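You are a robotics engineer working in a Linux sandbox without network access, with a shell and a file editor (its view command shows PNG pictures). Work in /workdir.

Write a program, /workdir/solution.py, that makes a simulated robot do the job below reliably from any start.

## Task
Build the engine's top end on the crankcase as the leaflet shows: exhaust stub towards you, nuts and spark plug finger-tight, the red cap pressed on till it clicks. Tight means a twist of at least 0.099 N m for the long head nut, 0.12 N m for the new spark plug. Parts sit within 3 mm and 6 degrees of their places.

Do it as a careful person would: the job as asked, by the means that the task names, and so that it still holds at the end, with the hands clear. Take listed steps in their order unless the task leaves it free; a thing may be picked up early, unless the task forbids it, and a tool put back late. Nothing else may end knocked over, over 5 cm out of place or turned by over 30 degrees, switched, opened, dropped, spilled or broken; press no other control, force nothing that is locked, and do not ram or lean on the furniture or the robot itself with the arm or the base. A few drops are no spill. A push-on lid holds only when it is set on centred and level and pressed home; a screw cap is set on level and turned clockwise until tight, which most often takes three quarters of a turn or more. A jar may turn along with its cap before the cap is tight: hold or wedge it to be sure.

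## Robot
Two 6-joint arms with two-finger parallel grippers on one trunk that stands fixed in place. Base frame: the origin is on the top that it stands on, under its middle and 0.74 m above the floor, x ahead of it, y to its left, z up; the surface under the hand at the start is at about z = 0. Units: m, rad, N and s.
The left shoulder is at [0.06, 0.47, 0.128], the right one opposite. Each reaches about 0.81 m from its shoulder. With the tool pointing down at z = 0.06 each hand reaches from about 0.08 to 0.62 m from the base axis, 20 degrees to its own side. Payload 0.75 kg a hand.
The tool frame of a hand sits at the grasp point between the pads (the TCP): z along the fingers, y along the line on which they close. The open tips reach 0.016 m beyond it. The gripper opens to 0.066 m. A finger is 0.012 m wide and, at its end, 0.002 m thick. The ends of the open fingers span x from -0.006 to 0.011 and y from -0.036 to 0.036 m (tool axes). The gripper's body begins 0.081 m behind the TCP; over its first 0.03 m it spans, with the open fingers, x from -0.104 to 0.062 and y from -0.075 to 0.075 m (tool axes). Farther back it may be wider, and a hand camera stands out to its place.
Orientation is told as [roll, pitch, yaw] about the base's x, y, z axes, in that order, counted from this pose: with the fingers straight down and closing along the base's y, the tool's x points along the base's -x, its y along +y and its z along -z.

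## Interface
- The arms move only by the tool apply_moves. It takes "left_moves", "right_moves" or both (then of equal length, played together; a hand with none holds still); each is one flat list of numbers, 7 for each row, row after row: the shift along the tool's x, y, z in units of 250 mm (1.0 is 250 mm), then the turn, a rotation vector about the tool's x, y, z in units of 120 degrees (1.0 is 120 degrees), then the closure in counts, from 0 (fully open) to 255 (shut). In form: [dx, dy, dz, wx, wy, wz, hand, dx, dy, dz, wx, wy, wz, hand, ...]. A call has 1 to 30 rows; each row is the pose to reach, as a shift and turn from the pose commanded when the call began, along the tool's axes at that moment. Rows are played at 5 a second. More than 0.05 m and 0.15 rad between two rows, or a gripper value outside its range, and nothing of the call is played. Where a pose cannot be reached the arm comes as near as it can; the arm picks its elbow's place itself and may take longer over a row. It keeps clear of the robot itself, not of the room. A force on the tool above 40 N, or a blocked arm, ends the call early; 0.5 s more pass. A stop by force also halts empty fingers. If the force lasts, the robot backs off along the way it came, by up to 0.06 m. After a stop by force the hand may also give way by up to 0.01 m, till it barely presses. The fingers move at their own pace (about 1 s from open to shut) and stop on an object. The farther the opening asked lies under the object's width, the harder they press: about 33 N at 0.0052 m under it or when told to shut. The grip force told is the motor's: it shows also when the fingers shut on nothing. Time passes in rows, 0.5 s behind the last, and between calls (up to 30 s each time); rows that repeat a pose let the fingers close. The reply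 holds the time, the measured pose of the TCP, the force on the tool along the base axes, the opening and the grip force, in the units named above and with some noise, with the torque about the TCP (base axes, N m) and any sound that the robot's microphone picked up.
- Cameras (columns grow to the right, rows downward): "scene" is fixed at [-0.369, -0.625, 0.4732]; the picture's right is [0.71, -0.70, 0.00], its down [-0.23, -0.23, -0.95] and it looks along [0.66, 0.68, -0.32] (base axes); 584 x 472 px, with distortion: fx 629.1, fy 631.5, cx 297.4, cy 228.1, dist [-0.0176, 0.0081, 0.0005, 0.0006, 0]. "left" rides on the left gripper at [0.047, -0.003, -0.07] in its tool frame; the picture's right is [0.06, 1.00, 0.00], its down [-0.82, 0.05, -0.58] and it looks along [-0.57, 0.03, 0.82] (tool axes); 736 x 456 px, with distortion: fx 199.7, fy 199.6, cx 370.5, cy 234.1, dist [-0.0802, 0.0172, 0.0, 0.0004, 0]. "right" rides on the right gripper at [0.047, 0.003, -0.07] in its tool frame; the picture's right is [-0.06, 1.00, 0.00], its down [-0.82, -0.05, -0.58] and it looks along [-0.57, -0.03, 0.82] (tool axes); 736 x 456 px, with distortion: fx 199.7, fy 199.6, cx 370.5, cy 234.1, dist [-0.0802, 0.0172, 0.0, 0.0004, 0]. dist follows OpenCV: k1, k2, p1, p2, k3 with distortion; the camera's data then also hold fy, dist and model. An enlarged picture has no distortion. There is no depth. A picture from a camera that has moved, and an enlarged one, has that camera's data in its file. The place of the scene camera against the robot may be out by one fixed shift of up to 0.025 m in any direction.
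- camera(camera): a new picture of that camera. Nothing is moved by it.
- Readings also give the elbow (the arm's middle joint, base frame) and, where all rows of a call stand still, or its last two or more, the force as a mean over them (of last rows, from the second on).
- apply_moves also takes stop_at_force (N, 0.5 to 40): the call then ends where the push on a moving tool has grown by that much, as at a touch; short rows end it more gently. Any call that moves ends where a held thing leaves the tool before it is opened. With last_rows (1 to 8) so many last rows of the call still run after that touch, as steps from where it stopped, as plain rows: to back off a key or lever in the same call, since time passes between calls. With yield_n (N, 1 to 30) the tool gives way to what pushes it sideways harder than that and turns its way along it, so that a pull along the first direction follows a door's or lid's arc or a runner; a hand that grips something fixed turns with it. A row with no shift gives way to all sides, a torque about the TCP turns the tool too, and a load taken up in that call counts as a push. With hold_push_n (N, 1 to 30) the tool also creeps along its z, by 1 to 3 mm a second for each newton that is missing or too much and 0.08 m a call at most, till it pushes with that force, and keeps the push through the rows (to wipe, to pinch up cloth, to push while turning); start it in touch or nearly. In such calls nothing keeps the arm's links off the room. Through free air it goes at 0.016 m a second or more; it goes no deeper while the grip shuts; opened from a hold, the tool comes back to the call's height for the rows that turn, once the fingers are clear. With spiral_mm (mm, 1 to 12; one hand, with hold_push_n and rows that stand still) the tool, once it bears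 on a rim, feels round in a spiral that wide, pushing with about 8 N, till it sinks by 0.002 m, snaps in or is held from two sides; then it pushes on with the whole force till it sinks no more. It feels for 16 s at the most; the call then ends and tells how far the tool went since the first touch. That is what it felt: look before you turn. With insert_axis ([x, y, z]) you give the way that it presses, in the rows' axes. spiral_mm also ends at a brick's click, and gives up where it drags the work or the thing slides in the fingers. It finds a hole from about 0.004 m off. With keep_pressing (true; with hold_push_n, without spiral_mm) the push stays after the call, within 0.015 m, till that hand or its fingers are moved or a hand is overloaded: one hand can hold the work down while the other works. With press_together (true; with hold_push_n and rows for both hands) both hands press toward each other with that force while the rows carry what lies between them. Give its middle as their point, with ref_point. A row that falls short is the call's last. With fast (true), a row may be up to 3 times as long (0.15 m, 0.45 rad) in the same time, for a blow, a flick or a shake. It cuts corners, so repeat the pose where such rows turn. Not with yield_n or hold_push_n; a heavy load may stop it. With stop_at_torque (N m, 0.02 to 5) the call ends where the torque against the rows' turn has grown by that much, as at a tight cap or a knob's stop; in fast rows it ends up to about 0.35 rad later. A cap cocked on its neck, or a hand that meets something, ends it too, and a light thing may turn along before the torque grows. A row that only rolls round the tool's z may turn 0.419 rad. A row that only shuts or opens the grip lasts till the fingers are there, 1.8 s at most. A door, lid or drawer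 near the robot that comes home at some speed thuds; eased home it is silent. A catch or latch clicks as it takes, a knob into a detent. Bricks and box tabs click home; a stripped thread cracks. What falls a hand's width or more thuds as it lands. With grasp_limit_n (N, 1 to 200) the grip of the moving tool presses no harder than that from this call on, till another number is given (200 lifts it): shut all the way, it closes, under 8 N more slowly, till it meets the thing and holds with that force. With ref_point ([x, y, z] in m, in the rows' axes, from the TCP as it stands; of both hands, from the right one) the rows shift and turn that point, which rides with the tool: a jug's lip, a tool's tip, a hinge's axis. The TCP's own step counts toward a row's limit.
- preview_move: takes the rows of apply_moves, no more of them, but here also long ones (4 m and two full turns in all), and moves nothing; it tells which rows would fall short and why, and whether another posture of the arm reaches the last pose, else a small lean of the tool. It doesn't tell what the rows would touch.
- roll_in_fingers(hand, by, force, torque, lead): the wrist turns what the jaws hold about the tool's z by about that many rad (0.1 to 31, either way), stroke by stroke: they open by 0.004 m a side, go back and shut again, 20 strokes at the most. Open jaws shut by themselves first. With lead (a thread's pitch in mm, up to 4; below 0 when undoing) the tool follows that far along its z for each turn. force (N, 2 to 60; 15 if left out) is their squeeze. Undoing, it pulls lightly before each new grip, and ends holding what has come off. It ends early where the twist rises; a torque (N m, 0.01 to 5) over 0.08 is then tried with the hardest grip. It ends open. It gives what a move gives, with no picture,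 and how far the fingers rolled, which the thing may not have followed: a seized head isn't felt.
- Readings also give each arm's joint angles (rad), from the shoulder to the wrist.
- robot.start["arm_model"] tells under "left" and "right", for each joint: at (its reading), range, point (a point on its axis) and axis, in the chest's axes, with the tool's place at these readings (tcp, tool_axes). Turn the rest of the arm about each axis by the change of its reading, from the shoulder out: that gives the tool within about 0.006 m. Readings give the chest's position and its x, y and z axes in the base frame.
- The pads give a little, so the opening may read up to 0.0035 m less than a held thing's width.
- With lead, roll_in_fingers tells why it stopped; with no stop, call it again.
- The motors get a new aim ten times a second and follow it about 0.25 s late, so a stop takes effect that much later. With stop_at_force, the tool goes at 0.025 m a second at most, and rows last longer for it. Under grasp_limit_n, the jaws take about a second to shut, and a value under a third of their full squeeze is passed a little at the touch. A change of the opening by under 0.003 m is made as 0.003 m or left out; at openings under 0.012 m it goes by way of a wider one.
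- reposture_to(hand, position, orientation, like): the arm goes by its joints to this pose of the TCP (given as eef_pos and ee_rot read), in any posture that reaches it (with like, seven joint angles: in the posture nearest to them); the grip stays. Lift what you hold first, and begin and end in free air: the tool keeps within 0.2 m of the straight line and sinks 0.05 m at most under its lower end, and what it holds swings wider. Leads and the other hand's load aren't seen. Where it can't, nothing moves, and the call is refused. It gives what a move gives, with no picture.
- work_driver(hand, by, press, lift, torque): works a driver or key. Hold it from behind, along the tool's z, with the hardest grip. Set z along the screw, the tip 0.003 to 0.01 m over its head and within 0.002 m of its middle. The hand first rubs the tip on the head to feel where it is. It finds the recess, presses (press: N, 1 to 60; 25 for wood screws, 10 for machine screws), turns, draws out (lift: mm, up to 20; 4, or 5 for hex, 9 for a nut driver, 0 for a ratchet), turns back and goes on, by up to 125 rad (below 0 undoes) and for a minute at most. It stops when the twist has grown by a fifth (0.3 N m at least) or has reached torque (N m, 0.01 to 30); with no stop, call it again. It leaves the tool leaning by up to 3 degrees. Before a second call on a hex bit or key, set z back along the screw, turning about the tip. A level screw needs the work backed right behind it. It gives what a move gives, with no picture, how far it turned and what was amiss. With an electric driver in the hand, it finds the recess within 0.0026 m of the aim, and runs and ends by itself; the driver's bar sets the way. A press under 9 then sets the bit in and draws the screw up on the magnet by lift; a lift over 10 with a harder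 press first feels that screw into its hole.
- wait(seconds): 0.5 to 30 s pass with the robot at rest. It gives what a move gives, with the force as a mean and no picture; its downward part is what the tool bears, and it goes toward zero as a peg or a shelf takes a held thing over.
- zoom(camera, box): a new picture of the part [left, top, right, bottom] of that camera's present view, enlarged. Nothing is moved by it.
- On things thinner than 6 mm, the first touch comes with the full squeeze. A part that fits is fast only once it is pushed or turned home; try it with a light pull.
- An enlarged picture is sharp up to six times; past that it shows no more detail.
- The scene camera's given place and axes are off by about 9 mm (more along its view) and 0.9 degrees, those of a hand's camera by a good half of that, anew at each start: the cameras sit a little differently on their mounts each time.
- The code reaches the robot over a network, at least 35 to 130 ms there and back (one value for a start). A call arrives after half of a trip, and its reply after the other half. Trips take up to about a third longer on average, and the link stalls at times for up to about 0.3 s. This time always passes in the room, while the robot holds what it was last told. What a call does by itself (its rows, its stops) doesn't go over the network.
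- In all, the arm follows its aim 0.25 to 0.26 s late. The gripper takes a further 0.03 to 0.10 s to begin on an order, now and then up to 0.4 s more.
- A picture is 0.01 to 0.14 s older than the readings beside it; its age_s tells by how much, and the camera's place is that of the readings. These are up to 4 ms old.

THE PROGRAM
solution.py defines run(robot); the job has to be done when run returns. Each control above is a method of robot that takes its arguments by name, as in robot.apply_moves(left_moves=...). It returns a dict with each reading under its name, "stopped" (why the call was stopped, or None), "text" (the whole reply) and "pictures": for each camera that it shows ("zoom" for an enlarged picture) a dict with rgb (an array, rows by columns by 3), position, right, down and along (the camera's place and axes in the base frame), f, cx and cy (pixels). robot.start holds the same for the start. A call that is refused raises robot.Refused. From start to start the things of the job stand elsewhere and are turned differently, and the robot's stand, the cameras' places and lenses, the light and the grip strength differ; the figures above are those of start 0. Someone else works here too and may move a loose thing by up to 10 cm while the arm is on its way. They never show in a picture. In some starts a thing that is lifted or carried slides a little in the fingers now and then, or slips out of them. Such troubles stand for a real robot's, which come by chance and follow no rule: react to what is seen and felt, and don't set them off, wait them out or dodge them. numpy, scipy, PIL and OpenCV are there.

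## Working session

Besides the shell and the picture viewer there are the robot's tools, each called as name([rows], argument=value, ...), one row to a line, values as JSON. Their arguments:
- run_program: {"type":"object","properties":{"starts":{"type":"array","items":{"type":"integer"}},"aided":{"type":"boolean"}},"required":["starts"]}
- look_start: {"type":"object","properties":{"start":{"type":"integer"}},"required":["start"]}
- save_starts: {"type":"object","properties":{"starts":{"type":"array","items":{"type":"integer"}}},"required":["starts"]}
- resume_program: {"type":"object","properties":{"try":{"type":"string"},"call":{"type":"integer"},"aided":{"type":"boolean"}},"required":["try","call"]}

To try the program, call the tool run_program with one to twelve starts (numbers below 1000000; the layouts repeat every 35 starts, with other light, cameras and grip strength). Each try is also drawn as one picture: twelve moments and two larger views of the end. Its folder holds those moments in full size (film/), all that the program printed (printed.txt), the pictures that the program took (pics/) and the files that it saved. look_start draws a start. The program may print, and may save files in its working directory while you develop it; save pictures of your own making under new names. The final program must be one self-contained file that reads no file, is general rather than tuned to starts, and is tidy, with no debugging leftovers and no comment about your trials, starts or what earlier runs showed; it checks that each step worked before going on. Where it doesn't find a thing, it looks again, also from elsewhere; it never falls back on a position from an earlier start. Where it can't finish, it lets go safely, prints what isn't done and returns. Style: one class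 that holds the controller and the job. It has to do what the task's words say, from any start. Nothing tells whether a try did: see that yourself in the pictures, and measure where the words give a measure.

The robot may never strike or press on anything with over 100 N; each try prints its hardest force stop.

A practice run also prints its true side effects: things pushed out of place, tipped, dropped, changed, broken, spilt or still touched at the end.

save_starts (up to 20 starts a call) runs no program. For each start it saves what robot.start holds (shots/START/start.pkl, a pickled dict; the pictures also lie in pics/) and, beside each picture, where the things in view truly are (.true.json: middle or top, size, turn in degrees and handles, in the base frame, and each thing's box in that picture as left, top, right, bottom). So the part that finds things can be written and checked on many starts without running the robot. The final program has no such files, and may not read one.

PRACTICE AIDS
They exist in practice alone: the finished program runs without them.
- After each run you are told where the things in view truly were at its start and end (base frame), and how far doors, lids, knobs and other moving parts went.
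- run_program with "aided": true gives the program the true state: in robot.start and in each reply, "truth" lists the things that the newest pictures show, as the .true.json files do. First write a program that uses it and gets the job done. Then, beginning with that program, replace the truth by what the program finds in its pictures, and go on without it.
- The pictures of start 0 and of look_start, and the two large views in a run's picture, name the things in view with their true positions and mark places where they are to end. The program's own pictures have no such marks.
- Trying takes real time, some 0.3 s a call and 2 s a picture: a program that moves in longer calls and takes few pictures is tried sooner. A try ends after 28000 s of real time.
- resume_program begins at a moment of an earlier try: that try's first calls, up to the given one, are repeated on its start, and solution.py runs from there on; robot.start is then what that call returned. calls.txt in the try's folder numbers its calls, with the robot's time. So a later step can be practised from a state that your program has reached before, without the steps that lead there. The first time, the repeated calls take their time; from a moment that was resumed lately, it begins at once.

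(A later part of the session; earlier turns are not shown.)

```bash
cd /workdir && sed -n '1,/def examine/p' src/f_chart.py
```

```text
    # ---- finding the things ----

    @staticmethod
    def unblocked(picture, blockers):
        """A mask of the pixels that show neither the fingers nor anything high of the blockers."""
        mask = np.ones(picture.rgb.shape[:2], np.uint8)
        clouds = [carry(finger.pose, FINGER_BALLS[:, :3]) for finger in picture.fingers]
        for cloud in clouds + [carry(item.pose, solid) for item in blockers for solid in item.shape.solids]:
            ahead = cloud[unit(cloud - picture.pose[:3, 3]) @ picture.pose[:3, 2] > 0.2]
            if len(ahead) > 2 and cloud[:, 2].max() > 12.5 * MM:
                cv2.fillConvexPoly(mask, cv2.convexHull(project(picture, ahead).astype(np.int32)), 0)
        return cv2.erode(mask, np.ones((3, 3), np.uint8))

    def chart(self, pictures, cell, height, blockers=()):
        """The bench from above: the cells' places, the logarithm of their colour over the bench's, and their edges' run."""
        x, y = np.meshgrid(np.arange(*BENCH_AREA[:2], cell), np.arange(*BENCH_AREA[2:], cell), indexing="ij")
        grid = np.stack([x, y, np.full(x.shape, height)], -1).astype(np.float32)
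        total, weights = np.zeros(grid.shape, np.float32), np.full(x.shape, 1e-7, np.float32)
        for picture in pictures:
            clear = self.unblocked(picture, blockers)
            level = np.log(picture.rgb.astype(np.float32) + 6)
            bench = self.bench_mask(picture) & (clear > 0)
            if bench.sum() < 500:
                continue
            part = np.s_[:, slice(*np.searchsorted(y[0], picture.pose[1, 3] + np.array([-0.3, 0.3])))]
            rays = grid[part] - picture.pose[:3, 3].astype(np.float32)
            distance = np.linalg.norm(rays, axis=-1)
            pixels = project(picture, grid[part])
            weight = sample(clear, pixels) * (rays @ picture.pose[:3, 2] > 0.4 * distance)
            weight = cv2.erode(weight.astype(np.float32), np.ones((3, 3))) * (rays[..., 2] / distance) ** 16 * (0.3 / distance) ** 2
            total[part] += sample(level - np.median(level[bench][::7], 0), pixels) * weight[..., None]
            weights[part] += weight
        colours, seen = total / weights[..., None], cv2.erode(np.float32(weights > 1e-4), np.ones((3, 3)))
        smooth = cv2.GaussianBlur(colours, (0, 0), 0.7)
        doubled = ((np.gradient(smooth, axis=0) + 1j * np.gradient(smooth, axis=1)) ** 2).sum(-1) * seen
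        doubled /= np.abs(doubled) + 0.02
        return Record(grid=grid, cell=cell, colours=colours, seen=seen,
                      edges=cv2.GaussianBlur(np.float32(np.stack([doubled.real, doubled.imag], -1)), (0, 0), 0.7))

    @staticmethod
    def best_views(pictures, point, count):
        """The pictures that show a point most nearly from above."""
        def merit(picture):
            eye, pixel = picture.pose[:3, 3], project(picture, point)
            if (pixel < 25).any() or (pixel > picture.size - 25).any() or unit(point - eye) @ picture.pose[:3, 2] < 0.4:
                return 0.0
            covered = any(hidden_by(finger, eye, point[None], 5 * MM)[0] for finger in picture.fingers)
            return 0.0 if covered else unit(eye - point)[2] ** 3 * picture.fx / np.linalg.norm(eye - point)
        return [picture for picture in sorted(pictures, key=merit, reverse=True)[:count] if merit(picture) > 0]

    @staticmethod
    def matches(chart, field, stencil, yaws, count, apart):
        """The places and turns at which a stencil (a function of the turn) best matches a field of the chart."""
        best, best_yaw = np.full(field.shape[:2], -1.0, np.float32), np.zeros(field.shape[:2])
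        for yaw in yaws:
            template = stencil(yaw)
            half = len(template) // 2
            match = cv2.matchTemplate(cv2.copyMakeBorder(field, *[half] * 4, cv2.BORDER_CONSTANT), template, cv2.TM_CCORR)
            best_yaw[match > best] = yaw
            best = np.maximum(best, match)
        found = []
        for _ in range(count):
            i, j = np.unravel_index(best.argmax(), best.shape)
            found.append((best[i, j], chart.grid[i, j, :2].astype(float), best_yaw[i, j]))
            cv2.circle(best, (int(j), int(i)), int(apart / chart.cell), -1.0, -1)
        return found

    def outline_matches(self, kind, chart, count):
        """Where a large thing's edges best match those of the chart."""
        height, depth, alike = LARGE[kind]
        edges = SHAPES[kind].edges
        edges = edges[(np.abs(edges[:, 2] / MM - height) < depth + 0.1) & (edges[:, 6] == 0)]
        half = int(np.linalg.norm(edges[:, :2], axis=1).max() / chart.cell) + 2

        def stencil(yaw):
            rows, columns = np.rint(edges[:, :3] @ about_z(yaw).T / chart.cell).astype(int).T[:2] + half
            across = 2 * (np.arctan2(edges[:, 4], edges[:, 3]) + yaw) + np.pi
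            template = np.zeros((2 * half + 1, 2 * half + 1, 2), np.float32)
            np.add.at(template, (rows, columns), np.c_[np.cos(across), np.sin(across)] / len(edges))
            return template

        return self.matches(chart, chart.edges, stencil, np.arange(0, 2 * np.pi / alike, min(0.07, 2.0 / half)), count, 0.04)

    @staticmethod
    def draw(canvas, item, corner, cell, value, solids=slice(None)):
        """Paints a thing, as seen from above, on a chart's field."""
        for solid in item.shape.solids[solids]:
            spots = (carry(item.pose, solid)[:, 1::-1] - corner[1::-1]) / cell
            cv2.fillConvexPoly(canvas, cv2.convexHull(np.rint(spots * 16).astype(np.int32)), value, shift=4)
        return canvas

    def patch_matches(self, kind, lying, chart, field, count):
        """Where a small thing's outline is best filled by a field of the chart, with nothing round it."""
        half = int((SHAPES[kind].radius + 5 * MM) / chart.cell)

        def stencil(yaw):
            item = thing(kind, frame(axes=about_z(yaw) @ about_y(lying * np.pi / 2)) @ frame(-SHAPES[kind].middle))
            inside = self.draw(np.zeros((2 * half + 1,) * 2, np.float32), item, np.full(2, -half * chart.cell), chart.cell, 1.0)
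            around = cv2.dilate(inside, np.ones((7, 7))) - cv2.dilate(inside, np.ones((3, 3)))
            return inside / inside.sum() - around / around.sum()

        yaws = np.arange(0, np.pi * (1 + (kind == "plug")), np.pi / 18) if lying else [0.0]
        return self.matches(chart, field, stencil, yaws, count, 0.014)

    def ground(self, points):
        """The height of the bench, the crankcase's plate or the board under the points."""
        heights = np.zeros(len(points))
        for item in self.things:
            if item.kind in ("crankcase", "board"):
                extent = item.shape.solids[0].max(0)
                heights[(np.abs(carry(inverse(item.pose), points)[:, :2]) < extent[:2]).all(1)] = extent[2]
        return heights

    def resting(self, kind, place, yaw, lying=False, roll=0.0):
        """A small thing as it comes to rest with its middle over a place."""
        edges, options = SHAPES[kind].edges, []
        for pitch in np.radians(np.arange(-30, 31, 2) if lying else [0]):
            pose = frame([*place, 0], about_z(yaw) @ about_y(lying * np.pi / 2 + pitch) @ about_z(roll)) @ frame(-SHAPES[kind].middle)
            points = carry(pose, edges[:, :3])
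            lift = (self.ground(points) - points[:, 2] + lying * np.abs(edges[:, 6])).max()
            weight = carry(pose, SHAPES[kind].middle * (0.75 if kind == "plug" else 1))[2]
            options.append((lift + weight + 4 * MM * abs(pitch), shifted(pose, lift * UP)))
        return thing(kind, min(options, key=lambda option: option[0])[1])

    @staticmethod
    def play_of(item, shift):
        """How far a resting thing may be off, given how far its place may be."""
        if is_askew(item):
            return freedom([shift] * 3, [1.5 * shift] * 3) if item.kind in LARGE else freedom([shift, shift, 0.5], [3 * shift] * 3)
        if is_upright(item):
            return freedom([shift, shift, min(shift, 1)], [0, 0, 0 if item.kind in ("dowel", "washer", "cap") else 1.5 * shift])
        axis = item.pose[:3, 2]
        level = unit(np.cross(UP, axis))
        leaning = 1 + 2 * (abs(axis[2]) > 0.05)
        return freedom([shift, shift, min(shift, 1)], [2 * leaning * (item.kind in ("nut", "plug")), leaning, 2 * shift],
                       np.c_[axis, level, np.cross(axis, level)])

    def best_fit(self, rivals, pictures, shift=3):
        """Of several guesses at a thing, the one that the pictures bear out best."""
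        views = self.best_views(pictures, middle_of(rivals[0]), 3)
        for item in rivals:
            others = [other for other in self.things if np.linalg.norm(middle_of(other) - middle_of(item)) < other.shape.radius + 0.1]
            item.support = self.fit(item, views, self.play_of(item, shift), 2 * shift * MM, others) if views else 0.29
            item.pose = shifted(item.pose, max(-carry(item.pose, item.shape.points)[:, 2].min(), 0) * UP)
        return max(rivals, key=lambda item: item.support)

    def find_fixtures(self, pictures):
        """Finds the crankcase and the leaflet, which stay where they are."""
        self.things = self.things[:3]
        for kind in ("leaflet", "crankcase"):
            _, place, yaw = self.outline_matches(kind, self.chart(pictures, 2 * MM, LARGE[kind][0] * MM), 1)[0]
            self.things.append(thing(kind, frame([*place, 0], about_z(yaw + np.pi * (np.cos(yaw) < 0))), fixed=True))
        leaflet, self.engine = self.things[-2:]
        self.wall = carry(leaflet.pose, leaflet.shape.points)[:, 0].max() - 0.02
        support = self.fit(self.engine, self.best_views(pictures, middle_of(self.engine), 6), freedom([3, 3, 0], [0, 0, 3]), 6 * MM)
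        self.note("engine", support, self.engine.pose[:3, 3], self.engine.pose[1, 0])
        if support < 0.3:
            raise Trouble("the crankcase was not found")

    def is_taken(self, item):
        """Whether a thing would lie in another one, or a small one over another."""
        middle = middle_of(item)
        return any(distance_to(other, middle[None])[0] < {"board": -3, "crankcase": 0.5}.get(other.kind, 3) * MM
                   or other.kind in RODS and np.linalg.norm((middle_of(other) - middle)[:2]) < 8 * MM for other in self.things)

    def stub_likeness(self, barrel, pictures):
        """How much the place of the exhaust stub has the colour of the barrel's top."""
        stub = carry(barrel.pose, np.array([(x, y, 45) for x in (-52, -58, -64) for y in (-6, 0, 6)]) * MM)
        top = carry(barrel.pose, np.c_[circle(30), np.full(75, 70)] * MM)
        likeness = [0.0]
        for picture in self.best_views(pictures, stub[4], 4):
            shown = ~hidden_by(thing("barrel", barrel.pose @ frame(axes=about_z(np.pi))), picture.pose[:3, 3], stub)
            if shown.any():
                tints = [self.tint(sample(picture.rgb, project(picture, points)[None]))[0] for points in (stub[shown], top)]
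                likeness += [*np.exp(-np.sum((tints[0] - np.median(tints[1], 0)) ** 2, -1) / 0.15 ** 2)]
        return np.mean(likeness)

    def has_own_colour(self, item, pictures):
        """Whether a gasket, washer or dowel shows the colour of its kind; the other things need no such test."""
        if item.kind not in COLOUR_RINGS or not pictures:
            return bool(pictures)
        ring = carry(item.pose, COLOUR_RINGS[item.kind] * MM)
        tints = np.concatenate([self.tint(sample(picture.rgb, project(picture, ring)[None]))[0] - self.arms[picture.hand].bench_tint
                                for picture in pictures])
        self.note("colour", item.kind, np.percentile(tints @ [1, -1], [50, 85]).round(2), np.median(np.linalg.norm(tints - STEEL_TINT, axis=1)).round(2))
        if item.kind == "dowel":
            return np.median(np.linalg.norm(tints - STEEL_TINT, axis=1)) < 0.36
        warmth = np.percentile(tints @ [1, -1], 85 if item.kind == "washer" else 50)
        return (warmth > 0.43) == (item.kind != "base gasket")

    def find_level(self, kind, pictures):
        """A large thing that stands level on the bench, the board or its holder, or None."""
        raised = 15 * MM * ("gasket" in kind)
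        chart = self.chart(pictures, 2 * MM, LARGE[kind][0] * MM + raised, self.things)
        for match, place, yaw in self.outline_matches(kind, chart, 3):
            yaws = yaw + np.arange(0, 2 * np.pi, {"board": np.pi, "barrel": np.pi / 2}.get(kind, 2 * np.pi))
            feet = {raised, self.ground(np.array([[*place, 0]]))[0] * (kind != "board")}
            rivals = [thing(kind, frame([*place, foot], about_z(turned))) for turned in yaws for foot in feet]
            if match < 0.3 or self.is_taken(rivals[0]):
                continue
            item = self.best_fit(rivals, pictures)
            if kind == "barrel":
                self.note("stub", [(round(rival.support, 2), round(self.stub_likeness(rival, pictures), 2)) for rival in rivals])
                item = max(rivals, key=lambda rival: rival.support + 0.3 * self.stub_likeness(rival, pictures))
            self.note(kind, round(match, 2), round(item.support, 2), item.pose[:3, 3])
            if item.support > 0.25 and self.has_own_colour(item, self.best_views(pictures, middle_of(item), 3)):
                return item
        return None

    def unexplained_edges(self, picture):
        """The run of those edges in a picture that belong to no known thing, as complex numbers of twice their angle."""
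        smooth = cv2.GaussianBlur(np.log(picture.rgb.astype(np.float32) + 14), (0, 0), 1.2)
        doubled = ((np.gradient(smooth, axis=1) + 1j * np.gradient(smooth, axis=0)) ** 2).sum(-1)
        doubled /= np.abs(doubled) + 0.003
        mask = self.unblocked(picture, [item for item in self.things if item.shape.height > 0.19 or item.kind == "arm base"])
        for item in self.things:
            if len(item.shape.edges):
                for pixel in project(picture, self.visible_edges(item, picture, self.near(item, picture), 0)[0]):
                    cv2.circle(mask, pixel.astype(int), 3, 0, -1)
        parts = cv2.GaussianBlur(np.float32(np.stack([doubled.real, doubled.imag], -1) * mask[..., None]), (0, 0), 2.5)
        return np.pad(parts[1:-1, 1:-1], ((1, 1), (1, 1), (0, 0))) @ np.complex64([1, 1j])

    @staticmethod
    def edge_merits(edges, places, turns, pictures, fields):
        """How well edge points, put in each of many poses, run along the edges of the pictures."""
        total, count = np.zeros(len(places)), np.zeros(len(places))
        ends = np.float32(np.r_[edges[:, :3], edges[:, :3] + MM * edges[:, 3:6]].T)
        for picture, field in zip(pictures, fields):
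            lens = np.float32([[picture.fx, 0, picture.cx], [0, picture.fy, picture.cy], [0, 0, 1]] @ picture.pose[:3, :3].T)
            seen = ((lens @ turns).reshape(-1, 3) @ ends).reshape(len(places), 3, -1)
            seen += ((places - np.float32(picture.pose[:3, 3])) @ lens.T)[..., None]
            spots, ahead = np.split((seen[:, 0] + 1j * seen[:, 1]) / np.maximum(seen[:, 2], 1e-3), 2, 1)
            columns, rows = np.clip(spots.real, 0, field.shape[1] - 1), np.clip(spots.imag, 0, field.shape[0] - 1)
            found, run = field[(rows + 0.5).astype(int), (columns + 0.5).astype(int)], (ahead - spots) ** 2
            total -= ((found * run.conj()).real / (np.abs(run) + 0.1)).sum(1)
            count += (found != 0).sum(1)
        return total / (count + len(edges))

    def tumbles(self, kind, place, count):
        """Random places and turns in which a thing may have come to rest after a fall over a place."""
        form, dice = SHAPES[kind], self.dice
        tilts = dice.uniform(0, 1, count) ** 1.5 * (np.pi / 2 if "gasket" in kind else 0.9)
        turns = Rotation.from_euler("ZYZ", np.c_[dice.uniform(0, 2 * np.pi, count), tilts, dice.uniform(0, 2 * np.pi, count)]).as_matrix()
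        middles = np.c_[dice.normal(place[:2], 0.06, (count, 2)), np.zeros(count)]
        tops = np.zeros(count)
        for item in self.things:
            top = carry(item.pose, item.shape.points)[:, 2].max()
            if top < 0.25:
                tops = np.maximum(tops, top * (np.linalg.norm(middles - middle_of(item) * [1, 1, 0], axis=1) < 0.1))
        places = middles - turns @ form.middle
        places[:, 2] = tops * np.maximum(dice.uniform(-0.5, 1.05, count), 0) - (turns[:, 2] @ form.points[::23].T).min(1)
        return np.float32(places), np.float32(turns)

    def find_fallen(self, kind, place, pictures):
        """A large thing in whatever pose it has come to rest after a fall over a place, or None."""
        pictures = sorted(pictures, key=lambda picture: np.linalg.norm(picture.pose[:2, 3] - place[:2]))[:7]
        fields = [self.unexplained_edges(picture) for picture in pictures]
        edges = SHAPES[kind].edges[SHAPES[kind].edges[:, 6] == 0]
        edges = edges[np.linspace(0, len(edges) - 1, 48).astype(int)]

        def fittest(places, turns, each):
            merits = np.concatenate([self.edge_merits(edges, places[k:k + 2000], turns[k:k + 2000], pictures, fields)
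                                     for k in range(0, len(places), 2000)])
            order = np.argsort(-merits)[:20 * each]
            cells = np.rint(np.c_[places[order] / 0.015, turns[order, :, 2] / 0.35])
            order = order[np.sort(np.unique(cells, axis=0, return_index=True)[1])[:each]]
            return places[order], turns[order]

        places, turns = map(np.concatenate, zip(*[fittest(*self.tumbles(kind, place, 50000), 150) for _ in range(12)]))
        for spread, kept in ((5, 400), (3, 150), (2, 40), (1, 12)):
            copies = 90000 // len(places) if spread > 2 else 200
            jolts = self.dice.normal(0, spread, (copies * len(places), 6)) * [0.7 * MM, 0.7 * MM, 1.3 * MM, 0.03, 0.03, 0.025]
            jolts[::copies] = 0
            places, turns = fittest(np.float32(np.repeat(places, copies, 0) + jolts[:, :3]),
                                    np.float32(Rotation.from_rotvec(jolts[:, 3:]).as_matrix() @ np.repeat(turns, copies, 0)), kept)
        rivals = [thing(kind, frame(at, Rotation.from_matrix(axes).as_matrix())) for at, axes in zip(places, turns)]
        for item in rivals:
            item.support = self.fit(item, pictures, freedom([2] * 3, [3] * 3), 4 * MM, self.things)
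        self.note("fallen", [(round(item.support, 2), *middle_of(item).round(3), item.pose[2, 2].round(2)) for item in rivals[:6]])
        for item in sorted(rivals, key=lambda item: -item.support):
            edges = carry(item.pose, item.shape.edges[:, :3])
            depths = np.min([edges[:, 2]] + [distance_to(other, edges) for other in self.things], 0)
            views = self.best_views(pictures, middle_of(item), 3)
            if item.support > 0.25 and np.mean(depths < -4 * MM) < 0.06 and self.has_own_colour(item, views):
                return item
        return None

    def find_large(self, kind, pictures):
        item = self.find_level(kind, pictures)
        if self.fallen is not None and self.fallen.kind == kind:
            askew = self.find_fallen(kind, middle_of(self.fallen), pictures)
            if askew is not None and (item is None or askew.support > item.support + 0.06):
                item = askew
        if item is not None:
            self.things.append(item)
            if "gasket" in kind and item.pose[2, 3] > 12 * MM and not is_askew(item):
                holders = [thing("holder", item.pose @ frame(-15 * MM * UP, about_z(yaw))) for yaw in (0, np.pi / 2)]
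                self.things.append(self.best_fit(holders, pictures, 1))

    def oddness(self, chart):
        """How much each cell's colour differs from that of the bench, board or plate round it."""
        levels = self.ground(chart.grid.reshape(-1, 3)).reshape(chart.seen.shape)
        odd = np.zeros(chart.colours.shape, np.float32)
        for level in np.unique(levels):
            inner = (cv2.erode(np.uint8(levels == level), np.ones((3, 3) if level else (7, 7), np.uint8)) * chart.seen) > 0
            if inner.any():
                usual = np.median(chart.colours[inner], 0)
                plain = np.float32(inner & ((chart.colours - usual).std(-1) < 0.08))[..., None]
                local = cv2.blur((chart.colours - usual) * plain, (25, 25)) / (cv2.blur(plain, (25, 25))[..., None] + 0.02)
                odd[inner] = (chart.colours - usual - local)[inner]
        return odd

    def covered(self, chart):
        """The chart's cells that are unseen or show a thing already found."""
        known = 1 - chart.seen
        for item in self.things:
            self.draw(known, item, chart.grid[0, 0], chart.cell, 1.0, slice(item.kind in ("crankcase", "board"), None))
        return cv2.dilate(known, np.ones((3, 3))) > 0

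    def find_foreign(self, chart, odd):
        """Takes whatever else is large for an obstacle, and for a tall one where it stands as far back as the leaflet."""
        marked = np.uint8(((odd.std(-1) > 0.07) | (odd.mean(-1) > 0.5)) & (odd.mean(-1) > -0.4) & ~self.covered(chart))
        marked = cv2.morphologyEx(cv2.morphologyEx(marked, cv2.MORPH_CLOSE, np.ones((3, 3))), cv2.MORPH_OPEN, np.ones((9, 9)))
        count, labels = cv2.connectedComponents(marked)
        for label in range(1, count):
            cells = np.ascontiguousarray(chart.grid[labels == label][:, :2] / MM, np.float32)
            outline = cv2.convexHull(cells)[:, 0]
            if 1400 < len(cells) > 0.5 * cv2.contourArea(outline):
                self.things.append(thing("foreign", frame(), shape([prism(outline, 0, 200 if cells[:, 0].min() > 450 else 30)])))

    @staticmethod
    def without_streaks(field):
        """A field less all in it that is longer than a dowel."""
        streaks = []
        for angle in BEARINGS[:12]:
            reach = np.rint(12 * np.array([np.cos(angle), np.sin(angle)])).astype(int)
            streaks.append(cv2.morphologyEx(field, cv2.MORPH_OPEN, cv2.line(np.zeros((25, 25), np.uint8), 12 - reach, 12 + reach, 1)))
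        return field - np.max(streaks, 0)

    def stances(self, kind, place, yaw, lying):
        """The ways in which a small thing may rest at a place, along a line or upright."""
        if not lying:
            return [self.resting(kind, place, yaw + turned) for turned in (0, np.pi / 6)[:1 + (kind in ("nut", "plug"))]]
        return [self.resting(kind, place, yaw + turned, True, np.pi / 2) for turned in (0, np.pi)[:1 + (kind in ("plug", "cap"))]]

    def likeness(self, kind, chart, odd):
        """How much each cell of the chart looks like a small thing of a kind."""
        tint, ground = (colours[..., ::2] - colours[..., 1:2] for colours in (chart.colours, chart.colours - odd))
        steel = 1.5 - 1.8 * np.linalg.norm(tint - STEEL_TINT, axis=-1) / np.maximum(np.linalg.norm(ground - STEEL_TINT, axis=-1), 0.25)
        if kind == "dowel":
            field = self.without_streaks(np.float32(np.maximum(-odd.mean(-1) / 0.55, np.clip(steel, 0, 1))))
        else:
            field = {"cap": 2 * tint[..., 0] - 1.6, "washer": odd.std(-1) / 0.12}.get(kind, steel)
        return np.float32(np.where(self.covered(chart), 0.1 if kind == "dowel" else 0.3, np.clip(field, 0, 1)))

    def find_small(self, kind, pictures, chart, odd, earlier):
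        """Adds the places where a small thing of a kind may be to the spares."""
        field = self.likeness(kind, chart, odd)
        guesses = [(0.5, [thing(kind, board.pose @ frame(np.array([*peg, 19]) * MM))])
                   for board in self.things if board.kind == "board" and kind == "washer" for peg in PEGS]
        guesses += [(0.4, [thing(kind, item.pose)]) for item in earlier if item.kind == kind]
        for lying in (False, True)[:1 + (kind != "washer")]:
            guesses += [(match, self.stances(kind, place, yaw, lying))
                        for match, place, yaw in self.patch_matches(kind, lying, chart, field, self.missing(kind) + 4) if match > 0.2]
        for match, rivals in guesses:
            item = self.best_fit(rivals, pictures)
            views = self.best_views(pictures, middle_of(item), 2)
            item.merit = item.support + 0.5 * match - 0.15 * (is_upright(item) and kind in ("plug", "cap"))
            item.merit -= 0.3 * (abs(middle_of(item)[1]) > 0.41 or not -0.02 < middle_of(item)[0] < 0.6)
            item.merit -= 0.3 * (bool(views) and not self.has_own_colour(item, views))
            self.spares.append(item)

    def missing(self, kind):
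        return STOCK[kind] - sum(item.kind == kind for item in self.things)

    def accept_spares(self, least):
        """Takes the likeliest spares for known things, as far as such things are missing and their merit is enough."""
        spares, self.spares = sorted(self.spares, key=lambda item: -item.merit), []
        for item in spares:
            if not self.is_taken(item):
                (self.things if self.missing(item.kind) > 0 and item.merit > least else self.spares).append(item)

    def stations_over(self, place, hands=None):
        """The arms and joint readings that have a camera as nearly over a place as one can get, each with its effort."""
        place, options = np.array(place[:2], float), []
        for hand in hands or sorted(SIDE, key=lambda hand: -SIDE[hand] * place[1]):
            for back in np.arange(0, 0.16, 0.03):
                station = place + back * unit([0.25, 0.2 * SIDE[hand]] - place)
                for height in (0.31, 0.35):
                    for azimuth in np.arange(0, 2 * np.pi, np.pi / 8):
                        axes = about_z(azimuth) @ about_y(0.87) @ POINT_DOWN
                        q = self.reach(hand, frame([*station, height] - axes @ self.arms[hand].mount[:3, 3], axes))
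                        if q is not None and self.gaps(hand, q, FULL_OPENING).min() > 2.5 * TRAVEL_GAP:
                            options.append((np.abs(q - self.told_joints(hand)).sum() + 50 * height, hand, q))
                if options:
                    return options
        return options

    def hover_over(self, place, hands=None):
        """Brings a camera over a place; tells whose it is."""
        options = self.stations_over(place, hands)
        if not options:
            raise Trouble("no camera gets over a place on the bench")
        _, hand, q = min(options, key=lambda option: option[0])
        self.set_opening(hand, FULL_OPENING)
        self.travel(hand, q)
        return hand

    def look_down(self, hand):
        """An enlarged picture of the bench round the place under a camera."""
        view = self.view(hand)
        corner = np.clip(project(view, view.pose[:3, 3] - UP) - view.size * [0.25, 0.29], 0, view.size / 2)
        return self.picture(hand, [*corner, *(corner + view.size / 2)])

    def inspect_bench(self, shift=(0, 0)):
        return [self.look_down(self.hover_over(np.add(shift, (x, y)), [hand]))
                for hand, rows in (("left", (0.49, 0.33, 0.17)), ("right", (-0.33, -0.16, 0.01)))
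                for k, y in enumerate(rows) for x in (0.12, 0.29, 0.46)[::(-1) ** k]]

    def take_stock(self, pictures=None):
        """Finds all loose things anew, and last of its size one that has fallen."""
        pictures = pictures or self.inspect_bench(self.dice.uniform(-0.04, 0.04, 2))
        if self.fallen is not None:
            pictures += [self.look_down(self.hover_over(middle_of(self.fallen)[:2] + aside)) for aside in circle(0.075)[::5]]
        earlier = [item for item in self.things if not item.fixed]
        self.things, self.spares = [item for item in self.things if item.fixed], []
        for kind in sorted(STOCK, key=lambda kind: self.fallen is not None and self.fallen.kind == kind):
            if self.missing(kind) and kind in LARGE:
                self.find_large(kind, pictures)
        chart = self.chart(pictures, 1 * MM, 9 * MM, [item for item in self.things if item.kind != "board"])
        odd = self.oddness(chart)
        self.find_foreign(chart, odd)
        for kind in STOCK:
            if self.missing(kind) and kind not in LARGE:
                self.find_small(kind, pictures, chart, odd, earlier)
                self.accept_spares(0.68)
        self.accept_spares(0.3)
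        [self.note("  found", item.kind, any(item is other for other in self.things), round(item.merit, 2), round(item.support, 2), is_upright(item), middle_of(item)) for item in self.things + self.spares if not item.fixed and item.merit > 0.3]

    def forget(self, item):
        self.things = [other for other in self.things if other is not item]

    def leaning_washer(self, place, picture):
        """The washer that best fits a picture with one side of its rim on the ground at a place."""
        def leaning(middle, axes):
            pose = frame(middle, axes) @ frame(-SHAPES["washer"].middle)
            foot = min(carry(pose, SHAPES["washer"].points), key=lambda point: point[2])
            sight = middle - picture.pose[:3, 3]
            return thing("washer", shifted(pose, sight * (self.ground(foot[None])[0] - foot[2]) / sight[2]))

        rivals = [leaning(place, about_z(azimuth) @ about_y(tilt)) for tilt in (0.35, 0.75) for azimuth in BEARINGS[::3]]
        for shift in (4, 2):
            self.best_fit(rivals, [picture], shift)
            rivals = [leaning(middle_of(rival), rival.pose[:3, :3]) for rival in sorted(rivals, key=lambda rival: -rival.support)[:5]]
        best = self.best_fit(rivals, [picture], 1)
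        self.note("leaning", [round(rival.support, 2) for rival in rivals], best.pose[:3, 2].round(2))
        best.support *= best.support > 0.45 and best.pose[2, 2] > 0.4
        return best

    def examine(self, item):
```

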